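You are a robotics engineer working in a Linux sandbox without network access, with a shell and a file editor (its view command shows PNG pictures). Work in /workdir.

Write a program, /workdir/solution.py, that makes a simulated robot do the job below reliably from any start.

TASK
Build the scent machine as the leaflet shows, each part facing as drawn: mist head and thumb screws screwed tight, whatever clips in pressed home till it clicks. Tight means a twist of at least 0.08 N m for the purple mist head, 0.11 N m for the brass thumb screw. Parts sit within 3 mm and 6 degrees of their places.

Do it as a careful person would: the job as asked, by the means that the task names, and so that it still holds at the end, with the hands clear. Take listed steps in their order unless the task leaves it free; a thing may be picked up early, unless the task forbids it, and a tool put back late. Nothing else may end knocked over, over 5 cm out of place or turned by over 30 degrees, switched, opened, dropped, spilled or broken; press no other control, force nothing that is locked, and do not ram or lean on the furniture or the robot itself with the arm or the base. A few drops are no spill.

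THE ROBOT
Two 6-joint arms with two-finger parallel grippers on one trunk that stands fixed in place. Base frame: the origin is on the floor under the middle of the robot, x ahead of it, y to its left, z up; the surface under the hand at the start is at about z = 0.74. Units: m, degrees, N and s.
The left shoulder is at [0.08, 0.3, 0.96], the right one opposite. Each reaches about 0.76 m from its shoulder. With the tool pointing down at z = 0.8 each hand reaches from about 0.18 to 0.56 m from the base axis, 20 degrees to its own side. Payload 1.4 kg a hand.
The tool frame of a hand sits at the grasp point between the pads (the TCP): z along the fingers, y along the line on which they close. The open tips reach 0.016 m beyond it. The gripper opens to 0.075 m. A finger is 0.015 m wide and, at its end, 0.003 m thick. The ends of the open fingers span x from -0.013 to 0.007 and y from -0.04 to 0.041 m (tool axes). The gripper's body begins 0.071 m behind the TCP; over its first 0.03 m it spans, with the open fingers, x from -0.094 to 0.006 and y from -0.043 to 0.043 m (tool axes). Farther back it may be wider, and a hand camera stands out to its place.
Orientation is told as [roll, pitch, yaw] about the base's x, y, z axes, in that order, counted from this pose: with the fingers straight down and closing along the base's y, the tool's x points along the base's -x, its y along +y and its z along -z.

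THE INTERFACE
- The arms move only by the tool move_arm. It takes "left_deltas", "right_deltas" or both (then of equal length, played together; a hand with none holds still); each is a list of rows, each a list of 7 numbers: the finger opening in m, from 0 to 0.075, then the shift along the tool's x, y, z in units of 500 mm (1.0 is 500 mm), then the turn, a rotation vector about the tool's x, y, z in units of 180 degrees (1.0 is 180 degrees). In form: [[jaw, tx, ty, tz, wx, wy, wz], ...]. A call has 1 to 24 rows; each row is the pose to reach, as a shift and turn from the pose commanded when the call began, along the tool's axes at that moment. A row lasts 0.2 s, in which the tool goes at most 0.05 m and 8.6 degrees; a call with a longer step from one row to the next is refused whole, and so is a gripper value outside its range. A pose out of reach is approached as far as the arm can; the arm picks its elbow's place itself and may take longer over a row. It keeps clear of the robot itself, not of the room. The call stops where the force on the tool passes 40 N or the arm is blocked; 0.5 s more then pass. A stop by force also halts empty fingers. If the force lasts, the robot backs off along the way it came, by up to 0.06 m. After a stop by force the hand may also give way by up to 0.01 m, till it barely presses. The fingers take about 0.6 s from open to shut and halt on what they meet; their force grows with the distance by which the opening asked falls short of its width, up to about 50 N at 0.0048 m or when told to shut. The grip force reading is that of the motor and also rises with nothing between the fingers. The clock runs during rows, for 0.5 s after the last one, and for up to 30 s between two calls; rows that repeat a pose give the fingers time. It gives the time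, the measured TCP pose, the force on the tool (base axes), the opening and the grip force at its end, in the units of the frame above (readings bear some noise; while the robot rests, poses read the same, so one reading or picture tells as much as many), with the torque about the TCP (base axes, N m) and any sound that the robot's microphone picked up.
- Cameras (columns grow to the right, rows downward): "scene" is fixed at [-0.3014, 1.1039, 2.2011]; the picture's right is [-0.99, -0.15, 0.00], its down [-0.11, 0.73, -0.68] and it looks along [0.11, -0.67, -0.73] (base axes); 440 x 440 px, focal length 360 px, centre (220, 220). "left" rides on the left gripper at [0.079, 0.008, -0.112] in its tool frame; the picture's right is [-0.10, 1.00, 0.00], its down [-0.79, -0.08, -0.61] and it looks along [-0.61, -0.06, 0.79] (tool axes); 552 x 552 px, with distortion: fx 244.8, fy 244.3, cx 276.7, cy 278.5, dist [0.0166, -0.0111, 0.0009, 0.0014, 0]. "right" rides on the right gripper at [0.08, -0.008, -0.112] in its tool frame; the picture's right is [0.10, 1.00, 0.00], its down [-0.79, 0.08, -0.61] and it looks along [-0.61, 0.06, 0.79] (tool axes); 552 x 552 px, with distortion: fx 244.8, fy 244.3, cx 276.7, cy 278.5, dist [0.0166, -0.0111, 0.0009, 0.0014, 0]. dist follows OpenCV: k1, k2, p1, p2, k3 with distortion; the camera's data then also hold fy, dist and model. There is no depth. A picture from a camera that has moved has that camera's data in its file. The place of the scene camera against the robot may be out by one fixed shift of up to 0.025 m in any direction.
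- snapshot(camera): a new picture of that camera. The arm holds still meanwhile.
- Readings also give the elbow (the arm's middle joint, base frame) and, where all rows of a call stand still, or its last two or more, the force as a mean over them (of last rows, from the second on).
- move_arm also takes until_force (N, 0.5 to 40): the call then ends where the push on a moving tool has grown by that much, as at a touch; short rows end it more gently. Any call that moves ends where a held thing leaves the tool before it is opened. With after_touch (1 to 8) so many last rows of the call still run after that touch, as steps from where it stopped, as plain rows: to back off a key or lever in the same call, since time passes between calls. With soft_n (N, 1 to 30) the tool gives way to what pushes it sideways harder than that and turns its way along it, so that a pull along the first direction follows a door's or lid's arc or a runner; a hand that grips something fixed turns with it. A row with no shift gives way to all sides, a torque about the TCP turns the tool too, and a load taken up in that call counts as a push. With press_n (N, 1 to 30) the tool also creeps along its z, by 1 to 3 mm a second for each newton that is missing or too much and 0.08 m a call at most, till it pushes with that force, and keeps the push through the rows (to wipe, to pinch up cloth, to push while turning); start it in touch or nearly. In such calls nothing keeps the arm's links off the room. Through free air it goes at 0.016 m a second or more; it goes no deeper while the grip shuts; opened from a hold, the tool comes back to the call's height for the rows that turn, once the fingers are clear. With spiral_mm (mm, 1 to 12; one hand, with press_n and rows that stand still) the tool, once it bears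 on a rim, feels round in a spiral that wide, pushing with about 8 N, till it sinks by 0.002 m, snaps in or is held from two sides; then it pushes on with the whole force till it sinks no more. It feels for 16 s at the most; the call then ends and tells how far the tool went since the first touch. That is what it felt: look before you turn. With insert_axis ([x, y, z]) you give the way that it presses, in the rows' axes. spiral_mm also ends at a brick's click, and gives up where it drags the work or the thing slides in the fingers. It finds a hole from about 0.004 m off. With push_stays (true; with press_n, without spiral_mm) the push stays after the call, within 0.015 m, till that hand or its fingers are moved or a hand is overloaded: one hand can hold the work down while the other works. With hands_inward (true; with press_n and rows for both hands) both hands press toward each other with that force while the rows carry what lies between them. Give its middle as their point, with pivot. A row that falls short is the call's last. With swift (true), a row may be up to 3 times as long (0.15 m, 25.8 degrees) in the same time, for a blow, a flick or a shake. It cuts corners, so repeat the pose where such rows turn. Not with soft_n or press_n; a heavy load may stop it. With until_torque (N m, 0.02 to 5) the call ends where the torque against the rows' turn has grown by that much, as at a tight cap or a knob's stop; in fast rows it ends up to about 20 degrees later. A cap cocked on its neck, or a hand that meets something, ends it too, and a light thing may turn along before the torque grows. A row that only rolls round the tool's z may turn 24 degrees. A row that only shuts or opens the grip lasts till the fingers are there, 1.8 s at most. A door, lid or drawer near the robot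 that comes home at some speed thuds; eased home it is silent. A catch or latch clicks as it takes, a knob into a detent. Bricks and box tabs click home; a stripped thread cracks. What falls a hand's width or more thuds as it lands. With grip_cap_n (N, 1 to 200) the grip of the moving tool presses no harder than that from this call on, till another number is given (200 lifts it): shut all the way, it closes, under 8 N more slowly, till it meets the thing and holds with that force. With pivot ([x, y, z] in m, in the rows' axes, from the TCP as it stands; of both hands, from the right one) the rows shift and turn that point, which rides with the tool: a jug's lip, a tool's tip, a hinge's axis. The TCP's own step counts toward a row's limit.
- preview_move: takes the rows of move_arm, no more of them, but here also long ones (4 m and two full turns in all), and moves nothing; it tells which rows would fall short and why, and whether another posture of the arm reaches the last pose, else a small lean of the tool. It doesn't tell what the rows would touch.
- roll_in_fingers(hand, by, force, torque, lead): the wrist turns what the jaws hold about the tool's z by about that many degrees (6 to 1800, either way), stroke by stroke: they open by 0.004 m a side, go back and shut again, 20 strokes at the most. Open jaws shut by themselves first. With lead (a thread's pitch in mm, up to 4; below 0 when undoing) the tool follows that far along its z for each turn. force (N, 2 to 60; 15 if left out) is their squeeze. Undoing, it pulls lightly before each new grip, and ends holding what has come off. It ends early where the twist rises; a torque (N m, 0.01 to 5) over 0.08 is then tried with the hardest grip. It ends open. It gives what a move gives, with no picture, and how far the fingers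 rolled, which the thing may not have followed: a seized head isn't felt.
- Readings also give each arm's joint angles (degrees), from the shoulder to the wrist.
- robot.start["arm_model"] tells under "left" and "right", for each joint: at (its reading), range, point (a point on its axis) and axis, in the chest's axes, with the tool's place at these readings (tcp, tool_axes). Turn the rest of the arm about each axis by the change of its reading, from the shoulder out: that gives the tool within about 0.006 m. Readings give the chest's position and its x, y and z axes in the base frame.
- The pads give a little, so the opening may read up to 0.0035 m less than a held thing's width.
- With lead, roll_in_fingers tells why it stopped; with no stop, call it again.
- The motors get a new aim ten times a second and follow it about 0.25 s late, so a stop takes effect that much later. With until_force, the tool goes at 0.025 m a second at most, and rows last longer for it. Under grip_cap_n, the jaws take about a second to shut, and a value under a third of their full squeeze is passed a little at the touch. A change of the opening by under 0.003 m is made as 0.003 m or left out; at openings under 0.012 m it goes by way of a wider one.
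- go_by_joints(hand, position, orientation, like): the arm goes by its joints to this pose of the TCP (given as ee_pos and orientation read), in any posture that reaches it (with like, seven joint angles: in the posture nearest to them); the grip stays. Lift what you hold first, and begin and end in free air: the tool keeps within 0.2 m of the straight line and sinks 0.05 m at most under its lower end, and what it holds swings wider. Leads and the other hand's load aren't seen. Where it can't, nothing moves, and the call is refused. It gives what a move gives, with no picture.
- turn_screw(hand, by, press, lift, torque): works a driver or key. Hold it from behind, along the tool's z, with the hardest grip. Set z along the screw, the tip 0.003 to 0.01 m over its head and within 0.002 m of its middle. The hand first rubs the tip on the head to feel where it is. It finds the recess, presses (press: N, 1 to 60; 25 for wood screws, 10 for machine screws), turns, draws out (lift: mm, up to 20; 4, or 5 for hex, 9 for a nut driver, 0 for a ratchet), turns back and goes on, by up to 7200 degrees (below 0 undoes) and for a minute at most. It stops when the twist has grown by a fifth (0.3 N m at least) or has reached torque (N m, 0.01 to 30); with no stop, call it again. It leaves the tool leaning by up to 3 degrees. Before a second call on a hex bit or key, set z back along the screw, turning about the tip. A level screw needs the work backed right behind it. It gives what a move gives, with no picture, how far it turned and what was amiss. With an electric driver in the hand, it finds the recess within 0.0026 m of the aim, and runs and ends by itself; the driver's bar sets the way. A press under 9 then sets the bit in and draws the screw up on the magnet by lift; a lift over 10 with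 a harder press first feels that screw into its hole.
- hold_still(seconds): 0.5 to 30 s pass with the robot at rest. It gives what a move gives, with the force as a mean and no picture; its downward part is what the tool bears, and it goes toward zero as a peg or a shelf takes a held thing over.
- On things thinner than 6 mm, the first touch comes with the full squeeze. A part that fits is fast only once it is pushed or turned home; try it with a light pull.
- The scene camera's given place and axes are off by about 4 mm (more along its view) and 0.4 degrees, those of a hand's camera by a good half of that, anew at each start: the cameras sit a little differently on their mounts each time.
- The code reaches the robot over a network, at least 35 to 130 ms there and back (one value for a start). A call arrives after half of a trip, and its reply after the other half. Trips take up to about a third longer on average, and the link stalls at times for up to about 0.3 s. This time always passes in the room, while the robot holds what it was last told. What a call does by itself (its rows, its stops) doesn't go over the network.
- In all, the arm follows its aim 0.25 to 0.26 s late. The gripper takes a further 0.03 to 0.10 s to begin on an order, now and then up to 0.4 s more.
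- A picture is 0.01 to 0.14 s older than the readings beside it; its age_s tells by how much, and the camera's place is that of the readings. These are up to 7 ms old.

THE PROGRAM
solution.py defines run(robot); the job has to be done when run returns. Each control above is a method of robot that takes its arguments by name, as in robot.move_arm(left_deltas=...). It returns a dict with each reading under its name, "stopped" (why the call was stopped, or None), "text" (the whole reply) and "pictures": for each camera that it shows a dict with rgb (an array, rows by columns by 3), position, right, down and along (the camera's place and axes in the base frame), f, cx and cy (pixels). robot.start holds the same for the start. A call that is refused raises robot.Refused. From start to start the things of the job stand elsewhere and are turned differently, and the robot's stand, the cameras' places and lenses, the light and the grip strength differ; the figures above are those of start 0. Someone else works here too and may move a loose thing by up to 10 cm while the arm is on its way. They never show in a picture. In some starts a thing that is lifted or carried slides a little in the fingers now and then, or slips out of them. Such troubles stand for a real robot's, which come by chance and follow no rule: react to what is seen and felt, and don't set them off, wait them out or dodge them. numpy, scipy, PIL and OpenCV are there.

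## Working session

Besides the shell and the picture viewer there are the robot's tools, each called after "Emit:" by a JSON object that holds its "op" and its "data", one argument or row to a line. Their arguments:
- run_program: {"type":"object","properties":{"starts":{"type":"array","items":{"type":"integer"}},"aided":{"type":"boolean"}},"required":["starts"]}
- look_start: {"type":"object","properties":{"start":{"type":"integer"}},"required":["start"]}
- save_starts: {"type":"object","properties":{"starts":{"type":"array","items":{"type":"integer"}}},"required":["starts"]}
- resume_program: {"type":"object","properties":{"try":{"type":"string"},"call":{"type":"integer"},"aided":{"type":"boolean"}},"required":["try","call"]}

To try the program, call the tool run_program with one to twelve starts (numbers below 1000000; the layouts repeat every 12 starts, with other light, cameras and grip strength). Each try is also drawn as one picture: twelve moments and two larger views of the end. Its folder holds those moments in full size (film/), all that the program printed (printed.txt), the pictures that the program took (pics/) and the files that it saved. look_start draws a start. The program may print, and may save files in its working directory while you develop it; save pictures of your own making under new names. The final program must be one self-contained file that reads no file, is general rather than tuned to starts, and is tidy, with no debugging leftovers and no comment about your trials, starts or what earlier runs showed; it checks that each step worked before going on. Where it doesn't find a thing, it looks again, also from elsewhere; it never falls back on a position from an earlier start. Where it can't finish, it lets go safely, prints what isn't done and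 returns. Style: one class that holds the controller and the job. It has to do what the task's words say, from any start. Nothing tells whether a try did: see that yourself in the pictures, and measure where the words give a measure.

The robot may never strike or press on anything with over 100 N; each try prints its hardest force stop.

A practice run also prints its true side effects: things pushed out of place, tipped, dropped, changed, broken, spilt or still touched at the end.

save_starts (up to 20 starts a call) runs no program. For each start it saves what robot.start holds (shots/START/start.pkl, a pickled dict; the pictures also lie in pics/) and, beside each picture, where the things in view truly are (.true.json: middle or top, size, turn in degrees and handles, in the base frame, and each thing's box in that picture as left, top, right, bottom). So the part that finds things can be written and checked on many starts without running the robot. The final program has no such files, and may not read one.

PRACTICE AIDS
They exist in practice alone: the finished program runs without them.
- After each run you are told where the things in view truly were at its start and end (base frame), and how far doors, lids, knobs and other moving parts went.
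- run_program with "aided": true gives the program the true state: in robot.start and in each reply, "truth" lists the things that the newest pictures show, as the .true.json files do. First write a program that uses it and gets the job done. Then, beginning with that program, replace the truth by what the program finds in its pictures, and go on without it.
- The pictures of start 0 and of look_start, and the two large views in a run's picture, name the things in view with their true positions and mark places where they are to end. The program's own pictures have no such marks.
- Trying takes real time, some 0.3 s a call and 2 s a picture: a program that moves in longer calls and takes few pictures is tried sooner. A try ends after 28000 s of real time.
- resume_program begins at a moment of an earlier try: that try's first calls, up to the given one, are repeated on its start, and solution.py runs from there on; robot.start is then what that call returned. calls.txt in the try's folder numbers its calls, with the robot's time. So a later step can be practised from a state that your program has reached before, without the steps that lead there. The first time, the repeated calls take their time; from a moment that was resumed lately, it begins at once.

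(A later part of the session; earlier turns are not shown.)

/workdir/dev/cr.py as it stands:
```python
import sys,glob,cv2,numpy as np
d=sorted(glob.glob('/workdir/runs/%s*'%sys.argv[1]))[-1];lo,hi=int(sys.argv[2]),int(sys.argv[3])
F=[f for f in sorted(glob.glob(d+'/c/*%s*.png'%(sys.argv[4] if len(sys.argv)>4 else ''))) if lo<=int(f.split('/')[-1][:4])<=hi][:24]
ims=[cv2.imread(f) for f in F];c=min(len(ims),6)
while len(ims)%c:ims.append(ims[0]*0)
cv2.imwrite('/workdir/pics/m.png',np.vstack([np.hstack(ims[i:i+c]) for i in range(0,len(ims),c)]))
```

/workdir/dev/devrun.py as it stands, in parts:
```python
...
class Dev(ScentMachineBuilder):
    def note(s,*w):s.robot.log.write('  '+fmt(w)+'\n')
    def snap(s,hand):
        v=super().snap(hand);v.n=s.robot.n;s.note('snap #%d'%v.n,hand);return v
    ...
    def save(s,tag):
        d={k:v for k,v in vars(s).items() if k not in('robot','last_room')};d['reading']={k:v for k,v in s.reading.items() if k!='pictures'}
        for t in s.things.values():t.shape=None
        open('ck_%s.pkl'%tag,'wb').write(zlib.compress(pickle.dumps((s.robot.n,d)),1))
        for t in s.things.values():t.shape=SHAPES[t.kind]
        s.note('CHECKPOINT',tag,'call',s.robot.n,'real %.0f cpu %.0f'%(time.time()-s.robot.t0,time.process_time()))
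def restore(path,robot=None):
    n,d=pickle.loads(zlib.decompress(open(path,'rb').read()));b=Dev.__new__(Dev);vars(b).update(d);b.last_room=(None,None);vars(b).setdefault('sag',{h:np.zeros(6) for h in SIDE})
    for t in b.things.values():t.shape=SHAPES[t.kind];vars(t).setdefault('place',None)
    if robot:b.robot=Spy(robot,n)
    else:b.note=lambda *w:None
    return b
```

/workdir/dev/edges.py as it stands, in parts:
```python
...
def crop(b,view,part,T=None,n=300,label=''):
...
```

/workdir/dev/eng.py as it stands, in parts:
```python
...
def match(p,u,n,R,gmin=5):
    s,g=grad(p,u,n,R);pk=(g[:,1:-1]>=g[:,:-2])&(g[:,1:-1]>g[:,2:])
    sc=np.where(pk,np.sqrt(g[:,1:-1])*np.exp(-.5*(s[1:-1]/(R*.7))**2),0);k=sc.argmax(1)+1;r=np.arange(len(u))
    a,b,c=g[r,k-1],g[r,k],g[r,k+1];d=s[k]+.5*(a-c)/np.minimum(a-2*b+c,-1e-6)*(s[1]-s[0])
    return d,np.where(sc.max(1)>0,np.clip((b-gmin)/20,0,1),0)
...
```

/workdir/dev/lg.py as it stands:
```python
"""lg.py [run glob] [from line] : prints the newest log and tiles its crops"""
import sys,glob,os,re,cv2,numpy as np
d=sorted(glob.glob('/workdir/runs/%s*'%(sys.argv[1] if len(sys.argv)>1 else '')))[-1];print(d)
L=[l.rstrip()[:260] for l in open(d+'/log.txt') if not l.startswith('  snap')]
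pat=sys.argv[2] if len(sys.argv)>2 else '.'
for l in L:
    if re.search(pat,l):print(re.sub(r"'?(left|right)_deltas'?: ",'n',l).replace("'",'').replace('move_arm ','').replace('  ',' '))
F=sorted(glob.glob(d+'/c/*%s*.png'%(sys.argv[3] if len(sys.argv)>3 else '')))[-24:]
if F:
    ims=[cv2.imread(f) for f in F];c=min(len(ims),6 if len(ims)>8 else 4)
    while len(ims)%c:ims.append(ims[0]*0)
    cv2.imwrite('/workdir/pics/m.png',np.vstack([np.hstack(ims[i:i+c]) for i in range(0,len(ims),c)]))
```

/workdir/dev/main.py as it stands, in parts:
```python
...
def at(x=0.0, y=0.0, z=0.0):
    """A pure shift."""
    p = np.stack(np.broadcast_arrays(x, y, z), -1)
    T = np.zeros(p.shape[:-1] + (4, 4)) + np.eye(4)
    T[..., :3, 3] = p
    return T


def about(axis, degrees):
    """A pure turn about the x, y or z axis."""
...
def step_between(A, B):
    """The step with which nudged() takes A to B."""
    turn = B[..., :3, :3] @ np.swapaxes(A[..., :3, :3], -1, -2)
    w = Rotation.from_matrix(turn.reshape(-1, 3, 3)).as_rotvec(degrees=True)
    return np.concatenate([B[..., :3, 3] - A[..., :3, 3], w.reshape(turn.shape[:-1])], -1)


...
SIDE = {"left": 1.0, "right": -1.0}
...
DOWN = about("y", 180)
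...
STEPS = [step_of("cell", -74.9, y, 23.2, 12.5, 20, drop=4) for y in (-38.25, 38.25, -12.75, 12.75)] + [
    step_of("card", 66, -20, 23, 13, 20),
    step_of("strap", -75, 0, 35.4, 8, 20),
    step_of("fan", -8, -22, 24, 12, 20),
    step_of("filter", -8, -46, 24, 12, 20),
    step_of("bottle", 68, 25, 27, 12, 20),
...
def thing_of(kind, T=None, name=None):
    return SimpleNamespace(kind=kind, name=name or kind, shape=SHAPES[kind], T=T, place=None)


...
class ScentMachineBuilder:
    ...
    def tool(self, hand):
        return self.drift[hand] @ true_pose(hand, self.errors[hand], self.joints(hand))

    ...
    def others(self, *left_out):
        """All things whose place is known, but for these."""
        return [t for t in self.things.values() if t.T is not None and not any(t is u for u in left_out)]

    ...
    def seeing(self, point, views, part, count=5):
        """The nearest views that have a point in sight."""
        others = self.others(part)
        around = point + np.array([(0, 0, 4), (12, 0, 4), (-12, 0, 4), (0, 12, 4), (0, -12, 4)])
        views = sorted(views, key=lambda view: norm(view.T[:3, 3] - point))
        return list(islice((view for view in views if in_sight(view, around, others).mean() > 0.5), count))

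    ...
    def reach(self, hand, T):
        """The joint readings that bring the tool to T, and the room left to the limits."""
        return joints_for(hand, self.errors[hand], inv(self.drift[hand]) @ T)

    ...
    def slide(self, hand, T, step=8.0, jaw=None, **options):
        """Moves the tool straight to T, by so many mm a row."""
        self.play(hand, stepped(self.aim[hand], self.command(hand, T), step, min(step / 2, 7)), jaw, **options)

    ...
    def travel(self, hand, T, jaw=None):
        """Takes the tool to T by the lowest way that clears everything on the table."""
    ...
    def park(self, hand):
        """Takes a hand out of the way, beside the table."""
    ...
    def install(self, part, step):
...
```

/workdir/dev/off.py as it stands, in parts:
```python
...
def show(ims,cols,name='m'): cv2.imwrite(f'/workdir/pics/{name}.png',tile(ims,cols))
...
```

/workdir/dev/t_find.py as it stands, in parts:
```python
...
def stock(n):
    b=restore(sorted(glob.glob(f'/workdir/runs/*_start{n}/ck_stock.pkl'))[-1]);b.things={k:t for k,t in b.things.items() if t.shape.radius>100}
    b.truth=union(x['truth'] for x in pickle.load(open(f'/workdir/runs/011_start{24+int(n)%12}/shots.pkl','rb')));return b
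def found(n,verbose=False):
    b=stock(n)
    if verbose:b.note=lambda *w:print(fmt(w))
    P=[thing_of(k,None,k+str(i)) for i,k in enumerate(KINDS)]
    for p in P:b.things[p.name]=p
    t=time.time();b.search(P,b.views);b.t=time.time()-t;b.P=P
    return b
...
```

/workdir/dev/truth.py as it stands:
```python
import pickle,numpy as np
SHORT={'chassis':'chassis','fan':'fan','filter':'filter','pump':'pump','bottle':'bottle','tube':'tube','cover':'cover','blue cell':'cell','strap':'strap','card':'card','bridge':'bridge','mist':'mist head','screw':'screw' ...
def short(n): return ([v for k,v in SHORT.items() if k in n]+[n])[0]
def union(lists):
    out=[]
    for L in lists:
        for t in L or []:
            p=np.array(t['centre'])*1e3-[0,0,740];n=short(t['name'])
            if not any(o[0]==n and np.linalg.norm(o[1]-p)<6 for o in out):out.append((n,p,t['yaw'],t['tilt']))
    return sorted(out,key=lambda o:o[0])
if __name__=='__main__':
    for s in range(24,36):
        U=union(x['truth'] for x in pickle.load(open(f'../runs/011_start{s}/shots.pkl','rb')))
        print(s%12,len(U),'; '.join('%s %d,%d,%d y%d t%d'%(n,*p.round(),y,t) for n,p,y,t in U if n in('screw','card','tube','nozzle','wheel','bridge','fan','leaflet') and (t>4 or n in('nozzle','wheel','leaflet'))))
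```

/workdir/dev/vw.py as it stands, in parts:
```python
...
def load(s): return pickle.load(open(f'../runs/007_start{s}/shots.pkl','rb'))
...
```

```bash
cd /workdir
cat > solution.py <<'EOF'
import sys;sys.path.insert(0,'/workdir/dev')
from devrun import *
def run(robot):
    b=restore('/workdir/runs/034_start36/ck_t14.pkl',robot)
    b.things['nozzle16'].T=at(407,338,9.5)
    b.things['cover'].T=b.things['chassis'].T@at(z=3)
    try:
      for k,n in((15,'screw13'),(16,'wheel15'),(17,'nozzle16')):
        if k>15:STEPS[k].push=29
        b.note('=====',n)
        try:b.install(b.things[n],STEPS[k]);b.save('s%d'%k)
        except Trouble as e:b.note('Trouble',e)
    except Exception:b.note(traceback.format_exc()[-300:])
EOF
```

```text
(no output)
```

Emit:
{"op": "resume_program", "data": {
  "try": "034_start36",
  "call": 912,
  "aided": true
}}

```text
start 36: the program ran to its end; ended at 1684 s after 132 calls; force stops 0; side effects: none; picture: runs/037_start36/film.png
truly, at the start (base frame, m): scent machine chassis middle [0.51, -0.123, 0.784], turned 97.0 degrees; black fan middle [0.524, -0.286, 0.76], turned 25.0 degrees; yellow air filter middle [0.412, -0.449, 0.768], turned -90.0 degrees; air pump middle [0.628, -0.402, 0.771], turned -40.0 degrees; square oil bottle middle [0.567, -0.437, 0.769], turned 28.0 degrees; white suction tube middle [0.493, -0.483, 0.763], turned -118.0 degrees; white cover middle [0.572, 0.185, 0.794], turned -90.0 degrees; blue cell middle [0.343, 0.3, 0.747], turned -69.0 degrees; blue cell middle [0.42, 0.18, 0.753], turned 40.0 degrees; blue cell middle [0.448, 0.268, 0.756], turned -90.0 degrees; blue cell middle [0.428, 0.103, 0.753], turned 107.0 degrees; red cell strap middle [0.467,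 0.13, 0.751], turned 0.0 degrees; green circuit card middle [0.361, -0.555, 0.746], turned -76.0 degrees; orange air bridge middle [0.46, -0.416, 0.753], turned 100.0 degrees; purple mist head middle [0.593, -0.338, 0.761], turned -168.0 degrees; brass thumb screw middle [0.641, -0.508, 0.758], turned 83.0 degrees
truly, at the end (base frame, m): scent machine chassis middle [0.383, -0.084, 0.784], turned -88.0 degrees; white cover middle [0.383, -0.084, 0.791], turned -88.0 degrees; green circuit card middle [0.361, -0.555, 0.746], turned -77.0 degrees; purple mist head middle [0.411, -0.151, 0.804], turned -95.0 degrees; brass thumb screw middle [0.641, -0.508, 0.758], turned 83.0 degrees; brass thumb screw middle [0.43, -0.048, 0.819], turned 122.0 degrees; silver nozzle middle [0.422, -0.164, 0.83], turned 17.0 degrees; machine fittings board middle [0.512, -0.449, 0.763], turned -90.0 degrees; scent machine leaflet middle [0.794, -0.136, 0.873], turned -84.0 degrees; machine parts board middle [0.503, 0.185, 0.745], turned -90.0 degrees; roll-on fittings board middle [0.699, -0.258, 0.475], turned -90.0 degrees
```

```bash
cd /workdir && python3 dev/lg.py 037 '=====|TRUE\(|heard|CHECK|Error|Trouble|stop|plan|touch|spiral|seated|hover|before|offers|reach|inspect|pressed'
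```

```text
/workdir/runs/037_start36
 ===== screw13
 inspect screw13 [(0.79, 0.74, ([ 0.65, -0.97, -0.15, -1.17, -0.87, 0.53])), (0.79, 0.76, ([ 0.56, -0.98, -0.16, -2.56, -0.45, 66.41]))]
 offers left inf 1.60 inf
 offers right 1.06 0.00 inf
 plan inf left 20.00 [1.5 0. 5. ] tilts 178.26 180.00
 Trouble there is no way to take the screw
 ===== wheel15
 inspect wheel15 [(0.33, 0.56, ([ 0.73, 2.4 , 2.28, 3.62, -1.07, 0.08])), (0.8, 0.69, ([ 0.34, 4.67, 2.59, 0.17, 0.4 , 59.05]))]
 offers left 0.00 0.44 0.71
 offers right 0.44 0.00 1.57
 plan 0.71 left 22 [-1.5 0.  8. ] tilts 0.34 0.00
 before wheel15 0.18 0.17 [-0.66 -0.75 -0.09 -0.09 -0.06 -0.07]
 hover [ 0.39 0.17 -0.01 0.45 -0.3 -0.08]
 TRUE(ch) wheel [ 45.33 -48.61 102. ] yaw -127 tilt 8.0
 touch [ 0.67 -0.27 -0.6  0.52 -0.37 -0.08]
 seated [ 1.58 1.2 -1.8  0.95 -0.01 -0.04]
 TRUE(ch) wheel [ 44.37 -47.58 89. ] yaw -127 tilt 8.0
 TRUE(ch) wheel [ 44.37 -47.58 88. ] yaw -137 tilt 0.0
 pressed [-3.16 -5.06 -4.94 -2.57 -0.98 -1.11] [-3.75 -4.24 2.36 -2.66 -1.07 -1.34]
 TRUE(ch) wheel [ 45.37 -47.61 88. ] yaw -129 tilt 0.0
 CHECKPOINT s16 call 958 real 35 cpu 4
 ===== nozzle16
 inspect nozzle16 [(0.32, 0.14, ([-0.62, -0.73, 0.42, 4.64, 0.34, -3.51])), (0.71, 0.36, ([ -3.14,  5.44,  0.65, -0.55, -0.49, -58.16]))]
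 offers left 0.00 1.11 2.43
 offers right inf 0.00 inf
 plan 2.43 left 22 [-4.2  0.  7.28] tilts 30.63 30.00
 before nozzle16 0.23 0.17 [-0.44 0.85 -0.22 0.36 -0.02 0.15]
 hover [-0.17 -0.3  0.6 -0.13 -0.15 -0.11]
 TRUE(ch) nozzle [ 72.76 20.47 107. ] yaw -121 tilt 4.0
 touch [ 1.7 -3.3  5.21 -0.83 -0.84 -0.18]
 seated [ 3.15 -3.  5.93 -7.67 1.46 0.09]
 TRUE(ch) nozzle [75.86 23.37 99. ] yaw -121 tilt 5.0
 hover [ 2.05 -1.88 8.48 -0.33 -0.58 -0.01]
 TRUE(ch) nozzle [ 74.79 21.4 114. ] yaw -121 tilt 4.0
 touch [ 1.81 -2.52 6.26 -0.46 -0.61 -0.06]
#1009 t1644 l {n6, press_n: 6, spiral_mm: 3} F[3.1, -1.3, 7.5] w20.9 g50 the left went: [-0.0002, 0.0003, -0.0025]
 spiral [ 2.37 -5.63 1.14 -7.99 -1.29 -0. ]
 seated [ 1.48 -6.01 5.22 -7.64 -1.6 -0.21]
 TRUE(ch) nozzle [79.79 21.23 98. ] yaw -121 tilt 12.0
 hover [-0.04 -0.16 2.47 0.04 0.24 0.02]
 TRUE(ch) nozzle [ 74.69 18.4 107. ] yaw -121 tilt 17.0
 touch [ 1.13 -1.41 3.23 -0.42 -0.01 0.08]
 seated [ 0.53 -3.27 4.26 -0.38 -0.54 -0.08]
 TRUE(ch) nozzle [76.76 20.33 96. ] yaw -121 tilt 17.0
 TRUE(ch) nozzle [76.76 20.33 93. ] yaw -122 tilt 34.0
#1041 t1682 l {n10, press_n: 29} F[-0.6, 1.2, -0.4] w0.0 g0 stops so far: 1 | stopped in row 10 (left hand): the arm was blocked (hand on something outside)
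#1042 t1682 go_by_joints l {} F[-3.8, 7.0, 0.0] w0.0 g0 stops so far: 1
 pressed [ 68.86 -45.44 -29.8 -12.26 -17.54  5.25] [ 70.02 -44.3 -30.78 -12.12 -17.55  5.28]
#1043 t1684 l {n4} F[0.4, -1.8, -0.7] w0.0 g0 stops so far: 1
 TRUE(ch) nozzle [81.31 36.18 90. ] yaw 105 tilt 90.0
 CHECKPOINT s17 call 1044 real 113 cpu 6
```

```bash
cd /workdir && python3 dev/cr.py 037 915 1010; python3 dev/lg.py 037 'held|register|anchor' ZZZ | head -40 | cut -c1-90
```

```text
/workdir/runs/037_start36
 anchor right 0.72 377.38 [-3.19 1.69 1.65 0.01 -0.48 -0.11]
 anchor right 0.59 341.23 [-1.61 2.29 0.84 -0.56 -0.19 -0.36]
 anchor right 0.71 659.84 [-1.15 2.21 -3.48 -0.22 -0.41 -0.15]
 anchor right 0.47 1284.86 [ 1.18 1.22 -1.38 -0.45 0.19 -0.7 ]
 anchor left 0.71 963.58 [ 0.5 -0.83 -0.16 0.33 -0.09 0.01]
 anchor left 0.71 975.14 [ 0.07 -1.51 -1.22 0.13 -0.02 0.03]
 held wheel15 0.76 0.50 48.78 [-0.81 0.02 2.88 0.15 7.14 -0. ]
 register 0.84 466.81 [ 1.7 -3.85 3.11 -0.48 0.69 -0.77]
 held wheel15 0.79 0.56 48.47 [-0.37 -0.11 0.72 -0.1  0.71 0.01]
 register 0.82 469.91 [-0.05 0.49 -0.97 0.06 0.07 -0.01]
 held wheel15 0.71 0.62 47.56 [-0.26 -0.14 0.46 -0.14 -0.56 0.02]
 register 0.83 457.70 [-0.  -0.2  0.19 -0.02 -0.08 -0.04]
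 held wheel15 0.83 0.62 48.83 [-0.93 -0.03 1.32 -0.47 -0.02 0.07]
 register 0.80 498.94 [-1.94 -0.84 0.08 0.08 0.09 -0.2 ]
 register 0.94 600.76 [ 0.71 -4.06 3.14 -0.41 0.54 -1. ]
 register 0.93 587.18 [ 0.13 -0.43 0.  0.03 -0.02 0.02]
 anchor left 0.48 410.00 [ 1.86 0.68 -0.15 0.43 0.01 -0.94]
 anchor left 0.57 965.97 [ 0.  -0.05 -0.47 -0.41 -0.32 -0.33]
 anchor left 0.47 873.51 [-0.18 -2.85 -1.71 0.16 0.34 0.31]
 anchor left 0.90 901.47 [ 0.69 0.32 -1.21 -0.12 -0.26 -0.65]
 held nozzle16 0.31 0.20 110.66 [-0.6  0.24 0.69 -0.02 -3.03 0.05]
 register 0.87 248.82 [ 3.24 -5.12 3.52 -1.39 -0.71 -0.62]
 held nozzle16 0.26 0.04 110.58 [-0.32 -0.21 -0.18 -0.07 -1.11 -0.05]
 register 0.86 232.46 [ 0.55 0.37 0.41 -0.11 -0.12 0.12]
 held nozzle16 0.26 0.03 110.54 [-0.14 0.24 -0.04 0.13 -0.12 0.12]
 register 0.83 253.69 [-0.45 0.46 0.11 0.33 0.75 -0.22]
 held nozzle16 0.32 0.11 128.55 [ 0.23 -0.61 0.05 0.04 7.  -0.03]
 register 0.81 245.37 [ 0.16 -0.46 0.72 -0.06 -0.13 -0.06]
 held nozzle16 0.33 0.09 126.09 [-0.04 -0.05 -0.04 0.02 -0.01 -0.01]
 register 0.81 274.63 [-0.15 -0.71 -0.94 -0.11 -0.6  0.09]
 held nozzle16 0.28 0.09 126.10 [-0.15 -0.17 -0.16 -0.  0.26 -0. ]
 register 0.83 240.63 [-1.18 -0.72 -0.38 -0.14 0.08 -0.12]
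 held nozzle16 0.35 0.02 123.12 [-0.25 0.28 0.02 0.1 -1.1  0.2 ]
 register 0.86 229.95 [-0.1 -0.28 0.04 -0.11 -0.04 0. ]
 held nozzle16 0.30 -0.00 121.14 [ 0.11 0.05 -0.17 0.07 -0.06 0.03]
 register 0.85 252.31 [ 0.36 -0.28 0.24 0.21 -0.09 0.05]
 held nozzle16 0.25 0.04 124.20 [ 0.17 0.14 -0.01 0.02 0.02 0.02]
 register 0.84 238.73 [1.85 2.48 0.  0.06 0.06 0.12]
 held nozzle16 0.34 0.05 121.59 [ 0.26 -0.14 -0.59 0.08 -0.3  0.14]
```

View /workdir/pics/m.png

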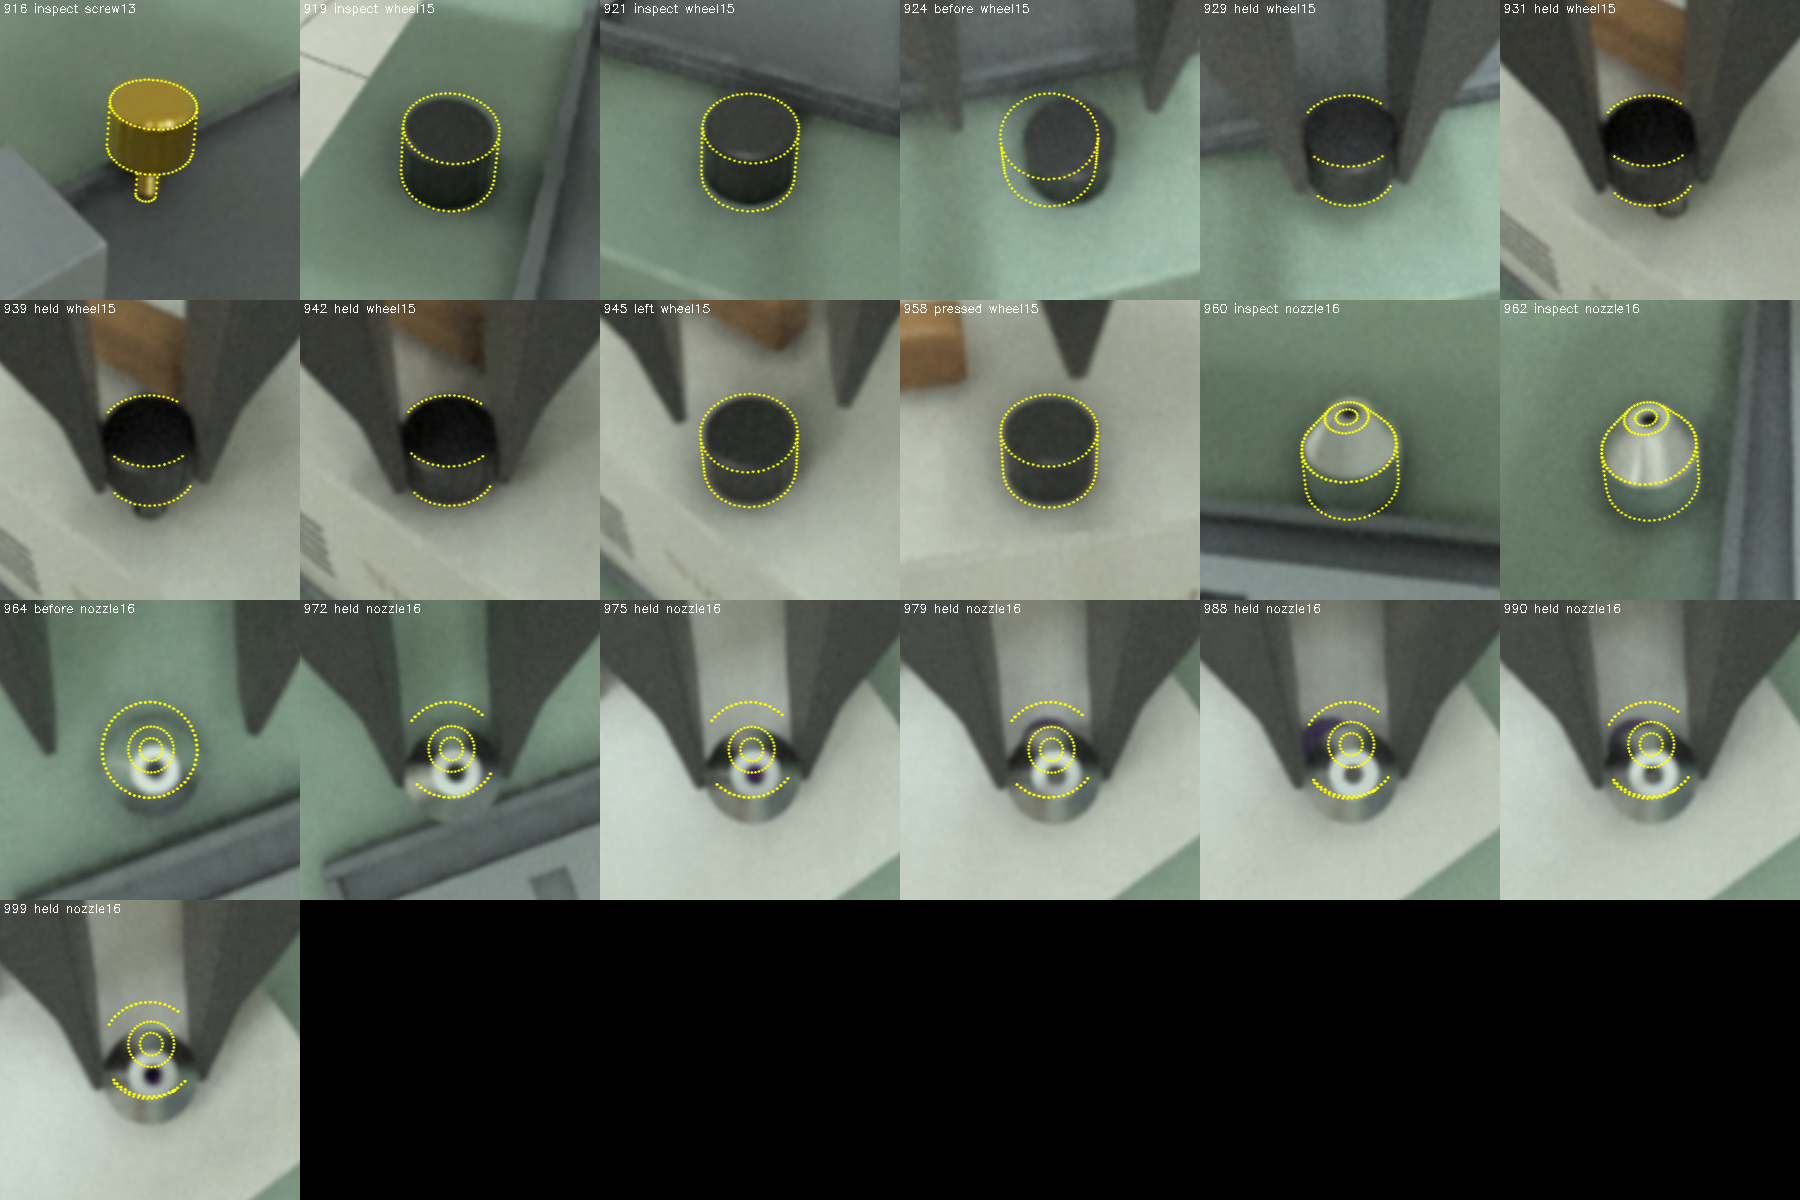

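```bash
cd /workdir
python3 - <<'EOF'
import re,numpy as np,glob
np.set_printoptions(precision=1,suppress=True,linewidth=160)
R={'l':[],'r':[]};A={'l':[],'r':[]}
for r in ('022','024','025','029','034'):
    fresh=False
    for l in open(glob.glob(f'runs/{r}*')[0]+'/log.txt'):
        m=re.match(r"#\d+ t\d+ move_arm (.) \{'\w+': (\d+)\}",l)
        if m and int(m[2])>=8:fresh=True;h=m[1]
        if fresh and (l.startswith('  register') or l.startswith('  anchor')):
            v=np.array(l[l.index('[')+1:l.index(']')].split(),float);fresh=False
            if v.any():(R if 'register' in l else A)[h].append(v)
for n,D in(('register',R),('anchor',A)):
    for h in D:
        if D[h]:print(n,h,len(D[h]),np.mean(D[h],0),np.std(D[h],0))
print(np.array(R['r'])[:14]);print(np.array(R['l'])[:10])
EOF
```

```text
register l 5 [-0.3 -2.2  1.6 -0.6  0.6 -1.2] [1.6 0.8 0.3 0.1 0.2 0.3]
register r 26 [ 1.4  0.1  0.5  0.1 -0.  -0.7] [1.6 0.8 0.6 0.2 0.3 0.8]
anchor l 15 [-0.5 -1.4 -1.1  0.1 -0.2 -0.1] [1.2 1.5 1.3 0.3 0.3 0.3]
anchor r 27 [ 0.2  0.  -0.7  0.3  0.   0.1] [1.  1.4 1.2 0.3 0.3 0.2]
[[ 1.9  0.2  0.6  0.2  0.4 -1.3]
 [ 2.5 -0.3  0.3  0.3  0.4 -1.7]
 [ 2.3  0.6  1.2  0.2  0.1 -1.4]
 [ 3.3 -0.4  1.   0.2  0.1 -1.8]
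 [ 2.8  1.7  1.2  0.2 -0.1 -1.5]
 [ 3.6  0.9  1.4  0.5  0.1 -1.6]
 [ 3.6  1.6  1.6  0.1 -0.3 -1.7]
 [ 2.9  0.7  0.8  0.3 -0.  -1.6]
 [ 4.7  0.1  1.3  0.2 -0.3 -2. ]
 [ 3.7 -0.1  0.9  0.2  0.1 -1.5]
 [-0.1  0.5  0.5  0.1 -0.1  0. ]
 [ 0.3  0.   0.2  0.1 -0.1 -0.2]
 [ 0.2  0.  -0.   0.  -0.1 -0. ]
 [ 2.5  0.1  1.3  0.5 -1.2 -1.1]]
[[-2.8 -2.4  1.4 -0.5  0.9 -1.2]
 [-1.3 -0.8  1.2 -0.7  0.4 -0.7]
 [ 1.  -1.9  1.6 -0.7  0.5 -1.1]
 [ 0.1 -3.2  2.  -0.8  0.5 -1.4]
 [ 1.8 -2.9  2.  -0.5  0.5 -1.6]]
```

```bash
cd /workdir && cat > solution.py <<'EOF'
import sys;sys.path.insert(0,'/workdir/dev')
from devrun import *
def run(robot):
    b=restore('/workdir/runs/034_start36/ck_t14.pkl',robot)
    try:
        b.park('left');b.park('right');b.together=True
        def pose(h,P,tilt,spin,yaw): return at(*P)@about('z',yaw*SIDE[h])@about('y',-tilt)@DOWN@about('z',spin)
        for tilt,yaw,spins in((90,-90,(0,90)),(60,-70,(0,90))):
            T={h:pose(h,(520,0,200),tilt,s,yaw) for h,s in zip(SIDE,spins)}
            for h in SIDE:
                b.note(h,b.reach(h,T[h]),b.reach(h,T[h]@at(z=-60)))
                b.travel(h,T[h]@at(z=-60),75)
            b.slide('right',T['right']@at(z=-6),jaw=20)
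            for z in(-40,-25,-15,-6,0):
                try:b.slide('left',T['left']@at(z=z),jaw=60)
                except Trouble as e:b.note(e)
                b.note(z,step_between(T['left'],b.tool('left')),step_between(T['right'],b.tool('right')))
            b.snap('left');b.snap('right')
            for h in SIDE:b.slide(h,T[h]@at(z=-60))
    except Exception:b.note(traceback.format_exc()[-300:])
EOF
```

```text
(no output)
```

Emit:
{"op": "resume_program", "data": {
  "try": "034_start36",
  "call": 912
}}

```text
start 36: the program ran to its end; ended at 1540 s after 26 calls; force stops 0; side effects: none; picture: runs/038_start36/film.png
truly, at the start (base frame, m): scent machine chassis middle [0.51, -0.123, 0.784], turned 97.0 degrees; black fan middle [0.524, -0.286, 0.76], turned 25.0 degrees; yellow air filter middle [0.412, -0.449, 0.768], turned -90.0 degrees; air pump middle [0.628, -0.402, 0.771], turned -40.0 degrees; square oil bottle middle [0.567, -0.437, 0.769], turned 28.0 degrees; white suction tube middle [0.493, -0.483, 0.763], turned -118.0 degrees; white cover middle [0.572, 0.185, 0.794], turned -90.0 degrees; blue cell middle [0.343, 0.3, 0.747], turned -69.0 degrees; blue cell middle [0.42, 0.18, 0.753], turned 40.0 degrees; blue cell middle [0.448, 0.268, 0.756], turned -90.0 degrees; blue cell middle [0.428, 0.103, 0.753], turned 107.0 degrees; red cell strap middle [0.467, 0.13, 0.751], turned 0.0 degrees; green circuit card middle [0.361, -0.555, 0.746], turned -76.0 degrees; orange air bridge middle [0.46, -0.416, 0.753], turned 100.0 degrees; purple mist head middle [0.593, -0.338, 0.761], turned -168.0 degrees; brass thumb screw middle [0.641, -0.508, 0.758], turned 83.0 degrees
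truly, at the end (base frame, m): scent machine chassis middle [0.383, -0.083, 0.784], turned -88.0 degrees; white cover middle [0.383, -0.082, 0.791], turned -88.0 degrees; green circuit card middle [0.361, -0.555, 0.746], turned -77.0 degrees; purple mist head middle [0.41, -0.15, 0.804], turned -95.0 degrees; brass thumb screw middle [0.43, -0.047, 0.819], turned 122.0 degrees; machine parts board middle [0.503, 0.185, 0.745], turned -90.0 degrees; scent machine leaflet middle [0.794, -0.136, 0.873], turned -84.0 degrees
```

```bash
cd /workdir && python3 dev/lg.py 038
```

```text
/workdir/runs/038_start36
#913 t1498 l {n1} F[-0.7, 0.3, 0.6] w66.7 g0
#914 t1504 r {n24} F[1.4, -0.3, 0.0] w33.6 g0
 left (([ 16.61, 46.41, 96.62, -53.35, 13.56,  0.2 ]), 10.559638710995333) (([ 9.51, 44.21, 100.85, -55.09,  6.46, -0.1 ]), 3.462270168303899)
#915 t1508 l {n21} F[-0.4, -0.5, 0.0] w74.6 g0
 right (([ 13.48, 59.77, 82.02, -50.31, 13.46, 88.65]), 10.459380849865077) (([ 6.93, 57.69, 86.57, -52.84,  6.91, 88.74]), 3.907748321816893)
#916 t1513 r {n20} F[-2.3, -0.6, 0.7] w74.9 g0
#917 t1515 r {n7} F[-4.3, -0.6, 0.9] w19.9 g0
#918 t1516 l {n3} F[-3.9, 1.1, 0.6] w59.8 g0
 -40 [ 0.  42.51 2.32 -0.09 0.1 -0.15] [ 0.96 -7.23 2.39 0.13 -0.3  0.18]
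#919 t1517 l {n2} F[-1.7, 1.0, 1.4] w59.8 g0
 -25 [-0.92 26.93 1.89 -0.17 0.04 -0.15] [ 0.96 -7.13 2.39 0.13 -0.3  0.18]
#920 t1518 l {n2} F[-2.7, 1.9, 0.9] w59.8 g0
 -15 [-0.69 16.35 2.44 -0.17 0.13 -0.15] [ 0.96 -7.13 2.39 0.13 -0.2  0.18]
#921 t1519 l {n2} F[-2.1, 0.8, 0.9] w59.8 g0
 -6 [-0.78 6.68 2.78 -0.16 0.12 -0.15] [ 0.96 -7.13 2.39 0.13 -0.2  0.18]
#922 t1520 l {n1} F[-3.5, 2.0, 0.3] w59.8 g0
 0 [-0.51 1.59 3.45 -0.13 0.19 -0.15] [ 0.96 -7.24 2.41 0.13 -0.2  0.08]
#925 t1522 l {n8} F[0.1, -0.3, -0.4] w59.8 g0
#926 t1524 r {n7} F[1.3, -0.5, -0.9] w19.9 g0
 left (([ 24.25, 32.37, 88.97,  8.24, 48.82, -27.25]), 45.81948030289993) (([ 19.16, 23.59, 94.47, 14.46, 45.01, -31.71]), 42.010751003572295)
#927 t1526 l {n8} F[1.2, 0.2, -1.3] w74.6 g0
 right (([16.94, 39.43, 86. , 9.39, 45.83, 56.1 ]), 42.82666981914835) (([11.67, 31.27, 91.41, 15.91, 42.08, 50.87]), 39.08493683047354)
#928 t1528 r {n8} F[0.2, -0.1, 0.0] w74.6 g0
#929 t1531 r {n7} F[-3.9, -1.2, 0.0] w19.7 g0
#930 t1532 l {n3} F[-3.6, 2.1, 0.1] w59.8 g0
 -40 [-13.98 34.82 20.18  0.02  0.2  -0.08] [-0.61 -6.85 3.09 -0.03 -0.2  0.1 ]
#931 t1533 l {n2} F[-1.3, 0.6, -0.4] w59.8 g0
 -25 [-10.34 21.74 14.33 -0.   0.17 -0.06] [-0.61 -6.75 3.09 -0.03 -0.2  0.1 ]
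#932 t1534 l {n2} F[-2.8, 0.7, -0.5] w59.8 g0
 -15 [-6.53 14.89 8.56 0.08 0.2 -0.05] [-0.61 -6.75 3.09 -0.03 -0.2  0.1 ]
#933 t1535 l {n2} F[-1.6, 0.5, 0.4] w59.8 g0
 -6 [-3.  7.21 2.98 -0.03 0.15 -0.04] [-0.61 -6.75 3.09 -0.03 -0.2  0.1 ]
#934 t1536 l {n1} F[-2.7, 1.1, -0.2] w59.8 g0
 0 [-1.23 2.73 1.39 -0.01 0.1 -0.05] [-0.61 -6.75 3.09 -0.03 -0.2  0.1 ]
#937 t1538 l {n8} F[2.4, -2.0, 0.4] w59.8 g0
#938 t1540 r {n7} F[1.2, -0.1, -0.5] w19.7 g0
```

```bash
cd /workdir
cd dev && cat > look2.py <<'EOF'
from t_find import *
ims=[]
for n in (36,37,38,39,40,41):
    b=found(n) if not os.path.exists(f'parts{n}.pkl') else None
    if b:pickle.dump({p.name:p.T for p in b.P},open(f'parts{n}.pkl','wb'))
    b=stock(n)
    for k,T in pickle.load(open(f'parts{n}.pkl','rb')).items():b.things[k]=thing_of(k.rstrip('0123456789'),T,k)
    for name in ('card4','bridge11','fan7'):
        p=b.things[name]
        if p.T is None:continue
        up=-p.T[2,1]>0
        if name=='card4' and up or name=='bridge11' and n==38 or name=='fan7' and n in(36,37):
            V=b.seeing(p.T[:3,3],b.views,p,6 if name!='card4' else 3)
            ims+=[crop(v,p.T[:3,3],36,[(p.shape,p.T)] if name=='card4' else [],225,others=b.others(),label='%d %s side%+.0f'%(n,name,np.sign((v.T[:3,3]-p.T[:3,3])@p.T[:3,1]))) for v in V]
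show(ims[:32],8);print(len(ims))
EOF
python3 look2.py
```

```text
18
```

```bash
cd /workdir && ls && wc -l src/*.py
```

```text
dev
pics
runs
shots
solution.py
src
start0
  282 src/a_geom.py
   97 src/b_shapes.py
  118 src/c_vision.py
  194 src/d_search.py
   97 src/e_plan.py
   74 src/f_grasp.py
   64 src/m_class.py
  243 src/n_see.py
  149 src/o_move.py
   39 src/p_survey.py
  168 src/q_handle.py
  153 src/r_job.py
 1678 total
```

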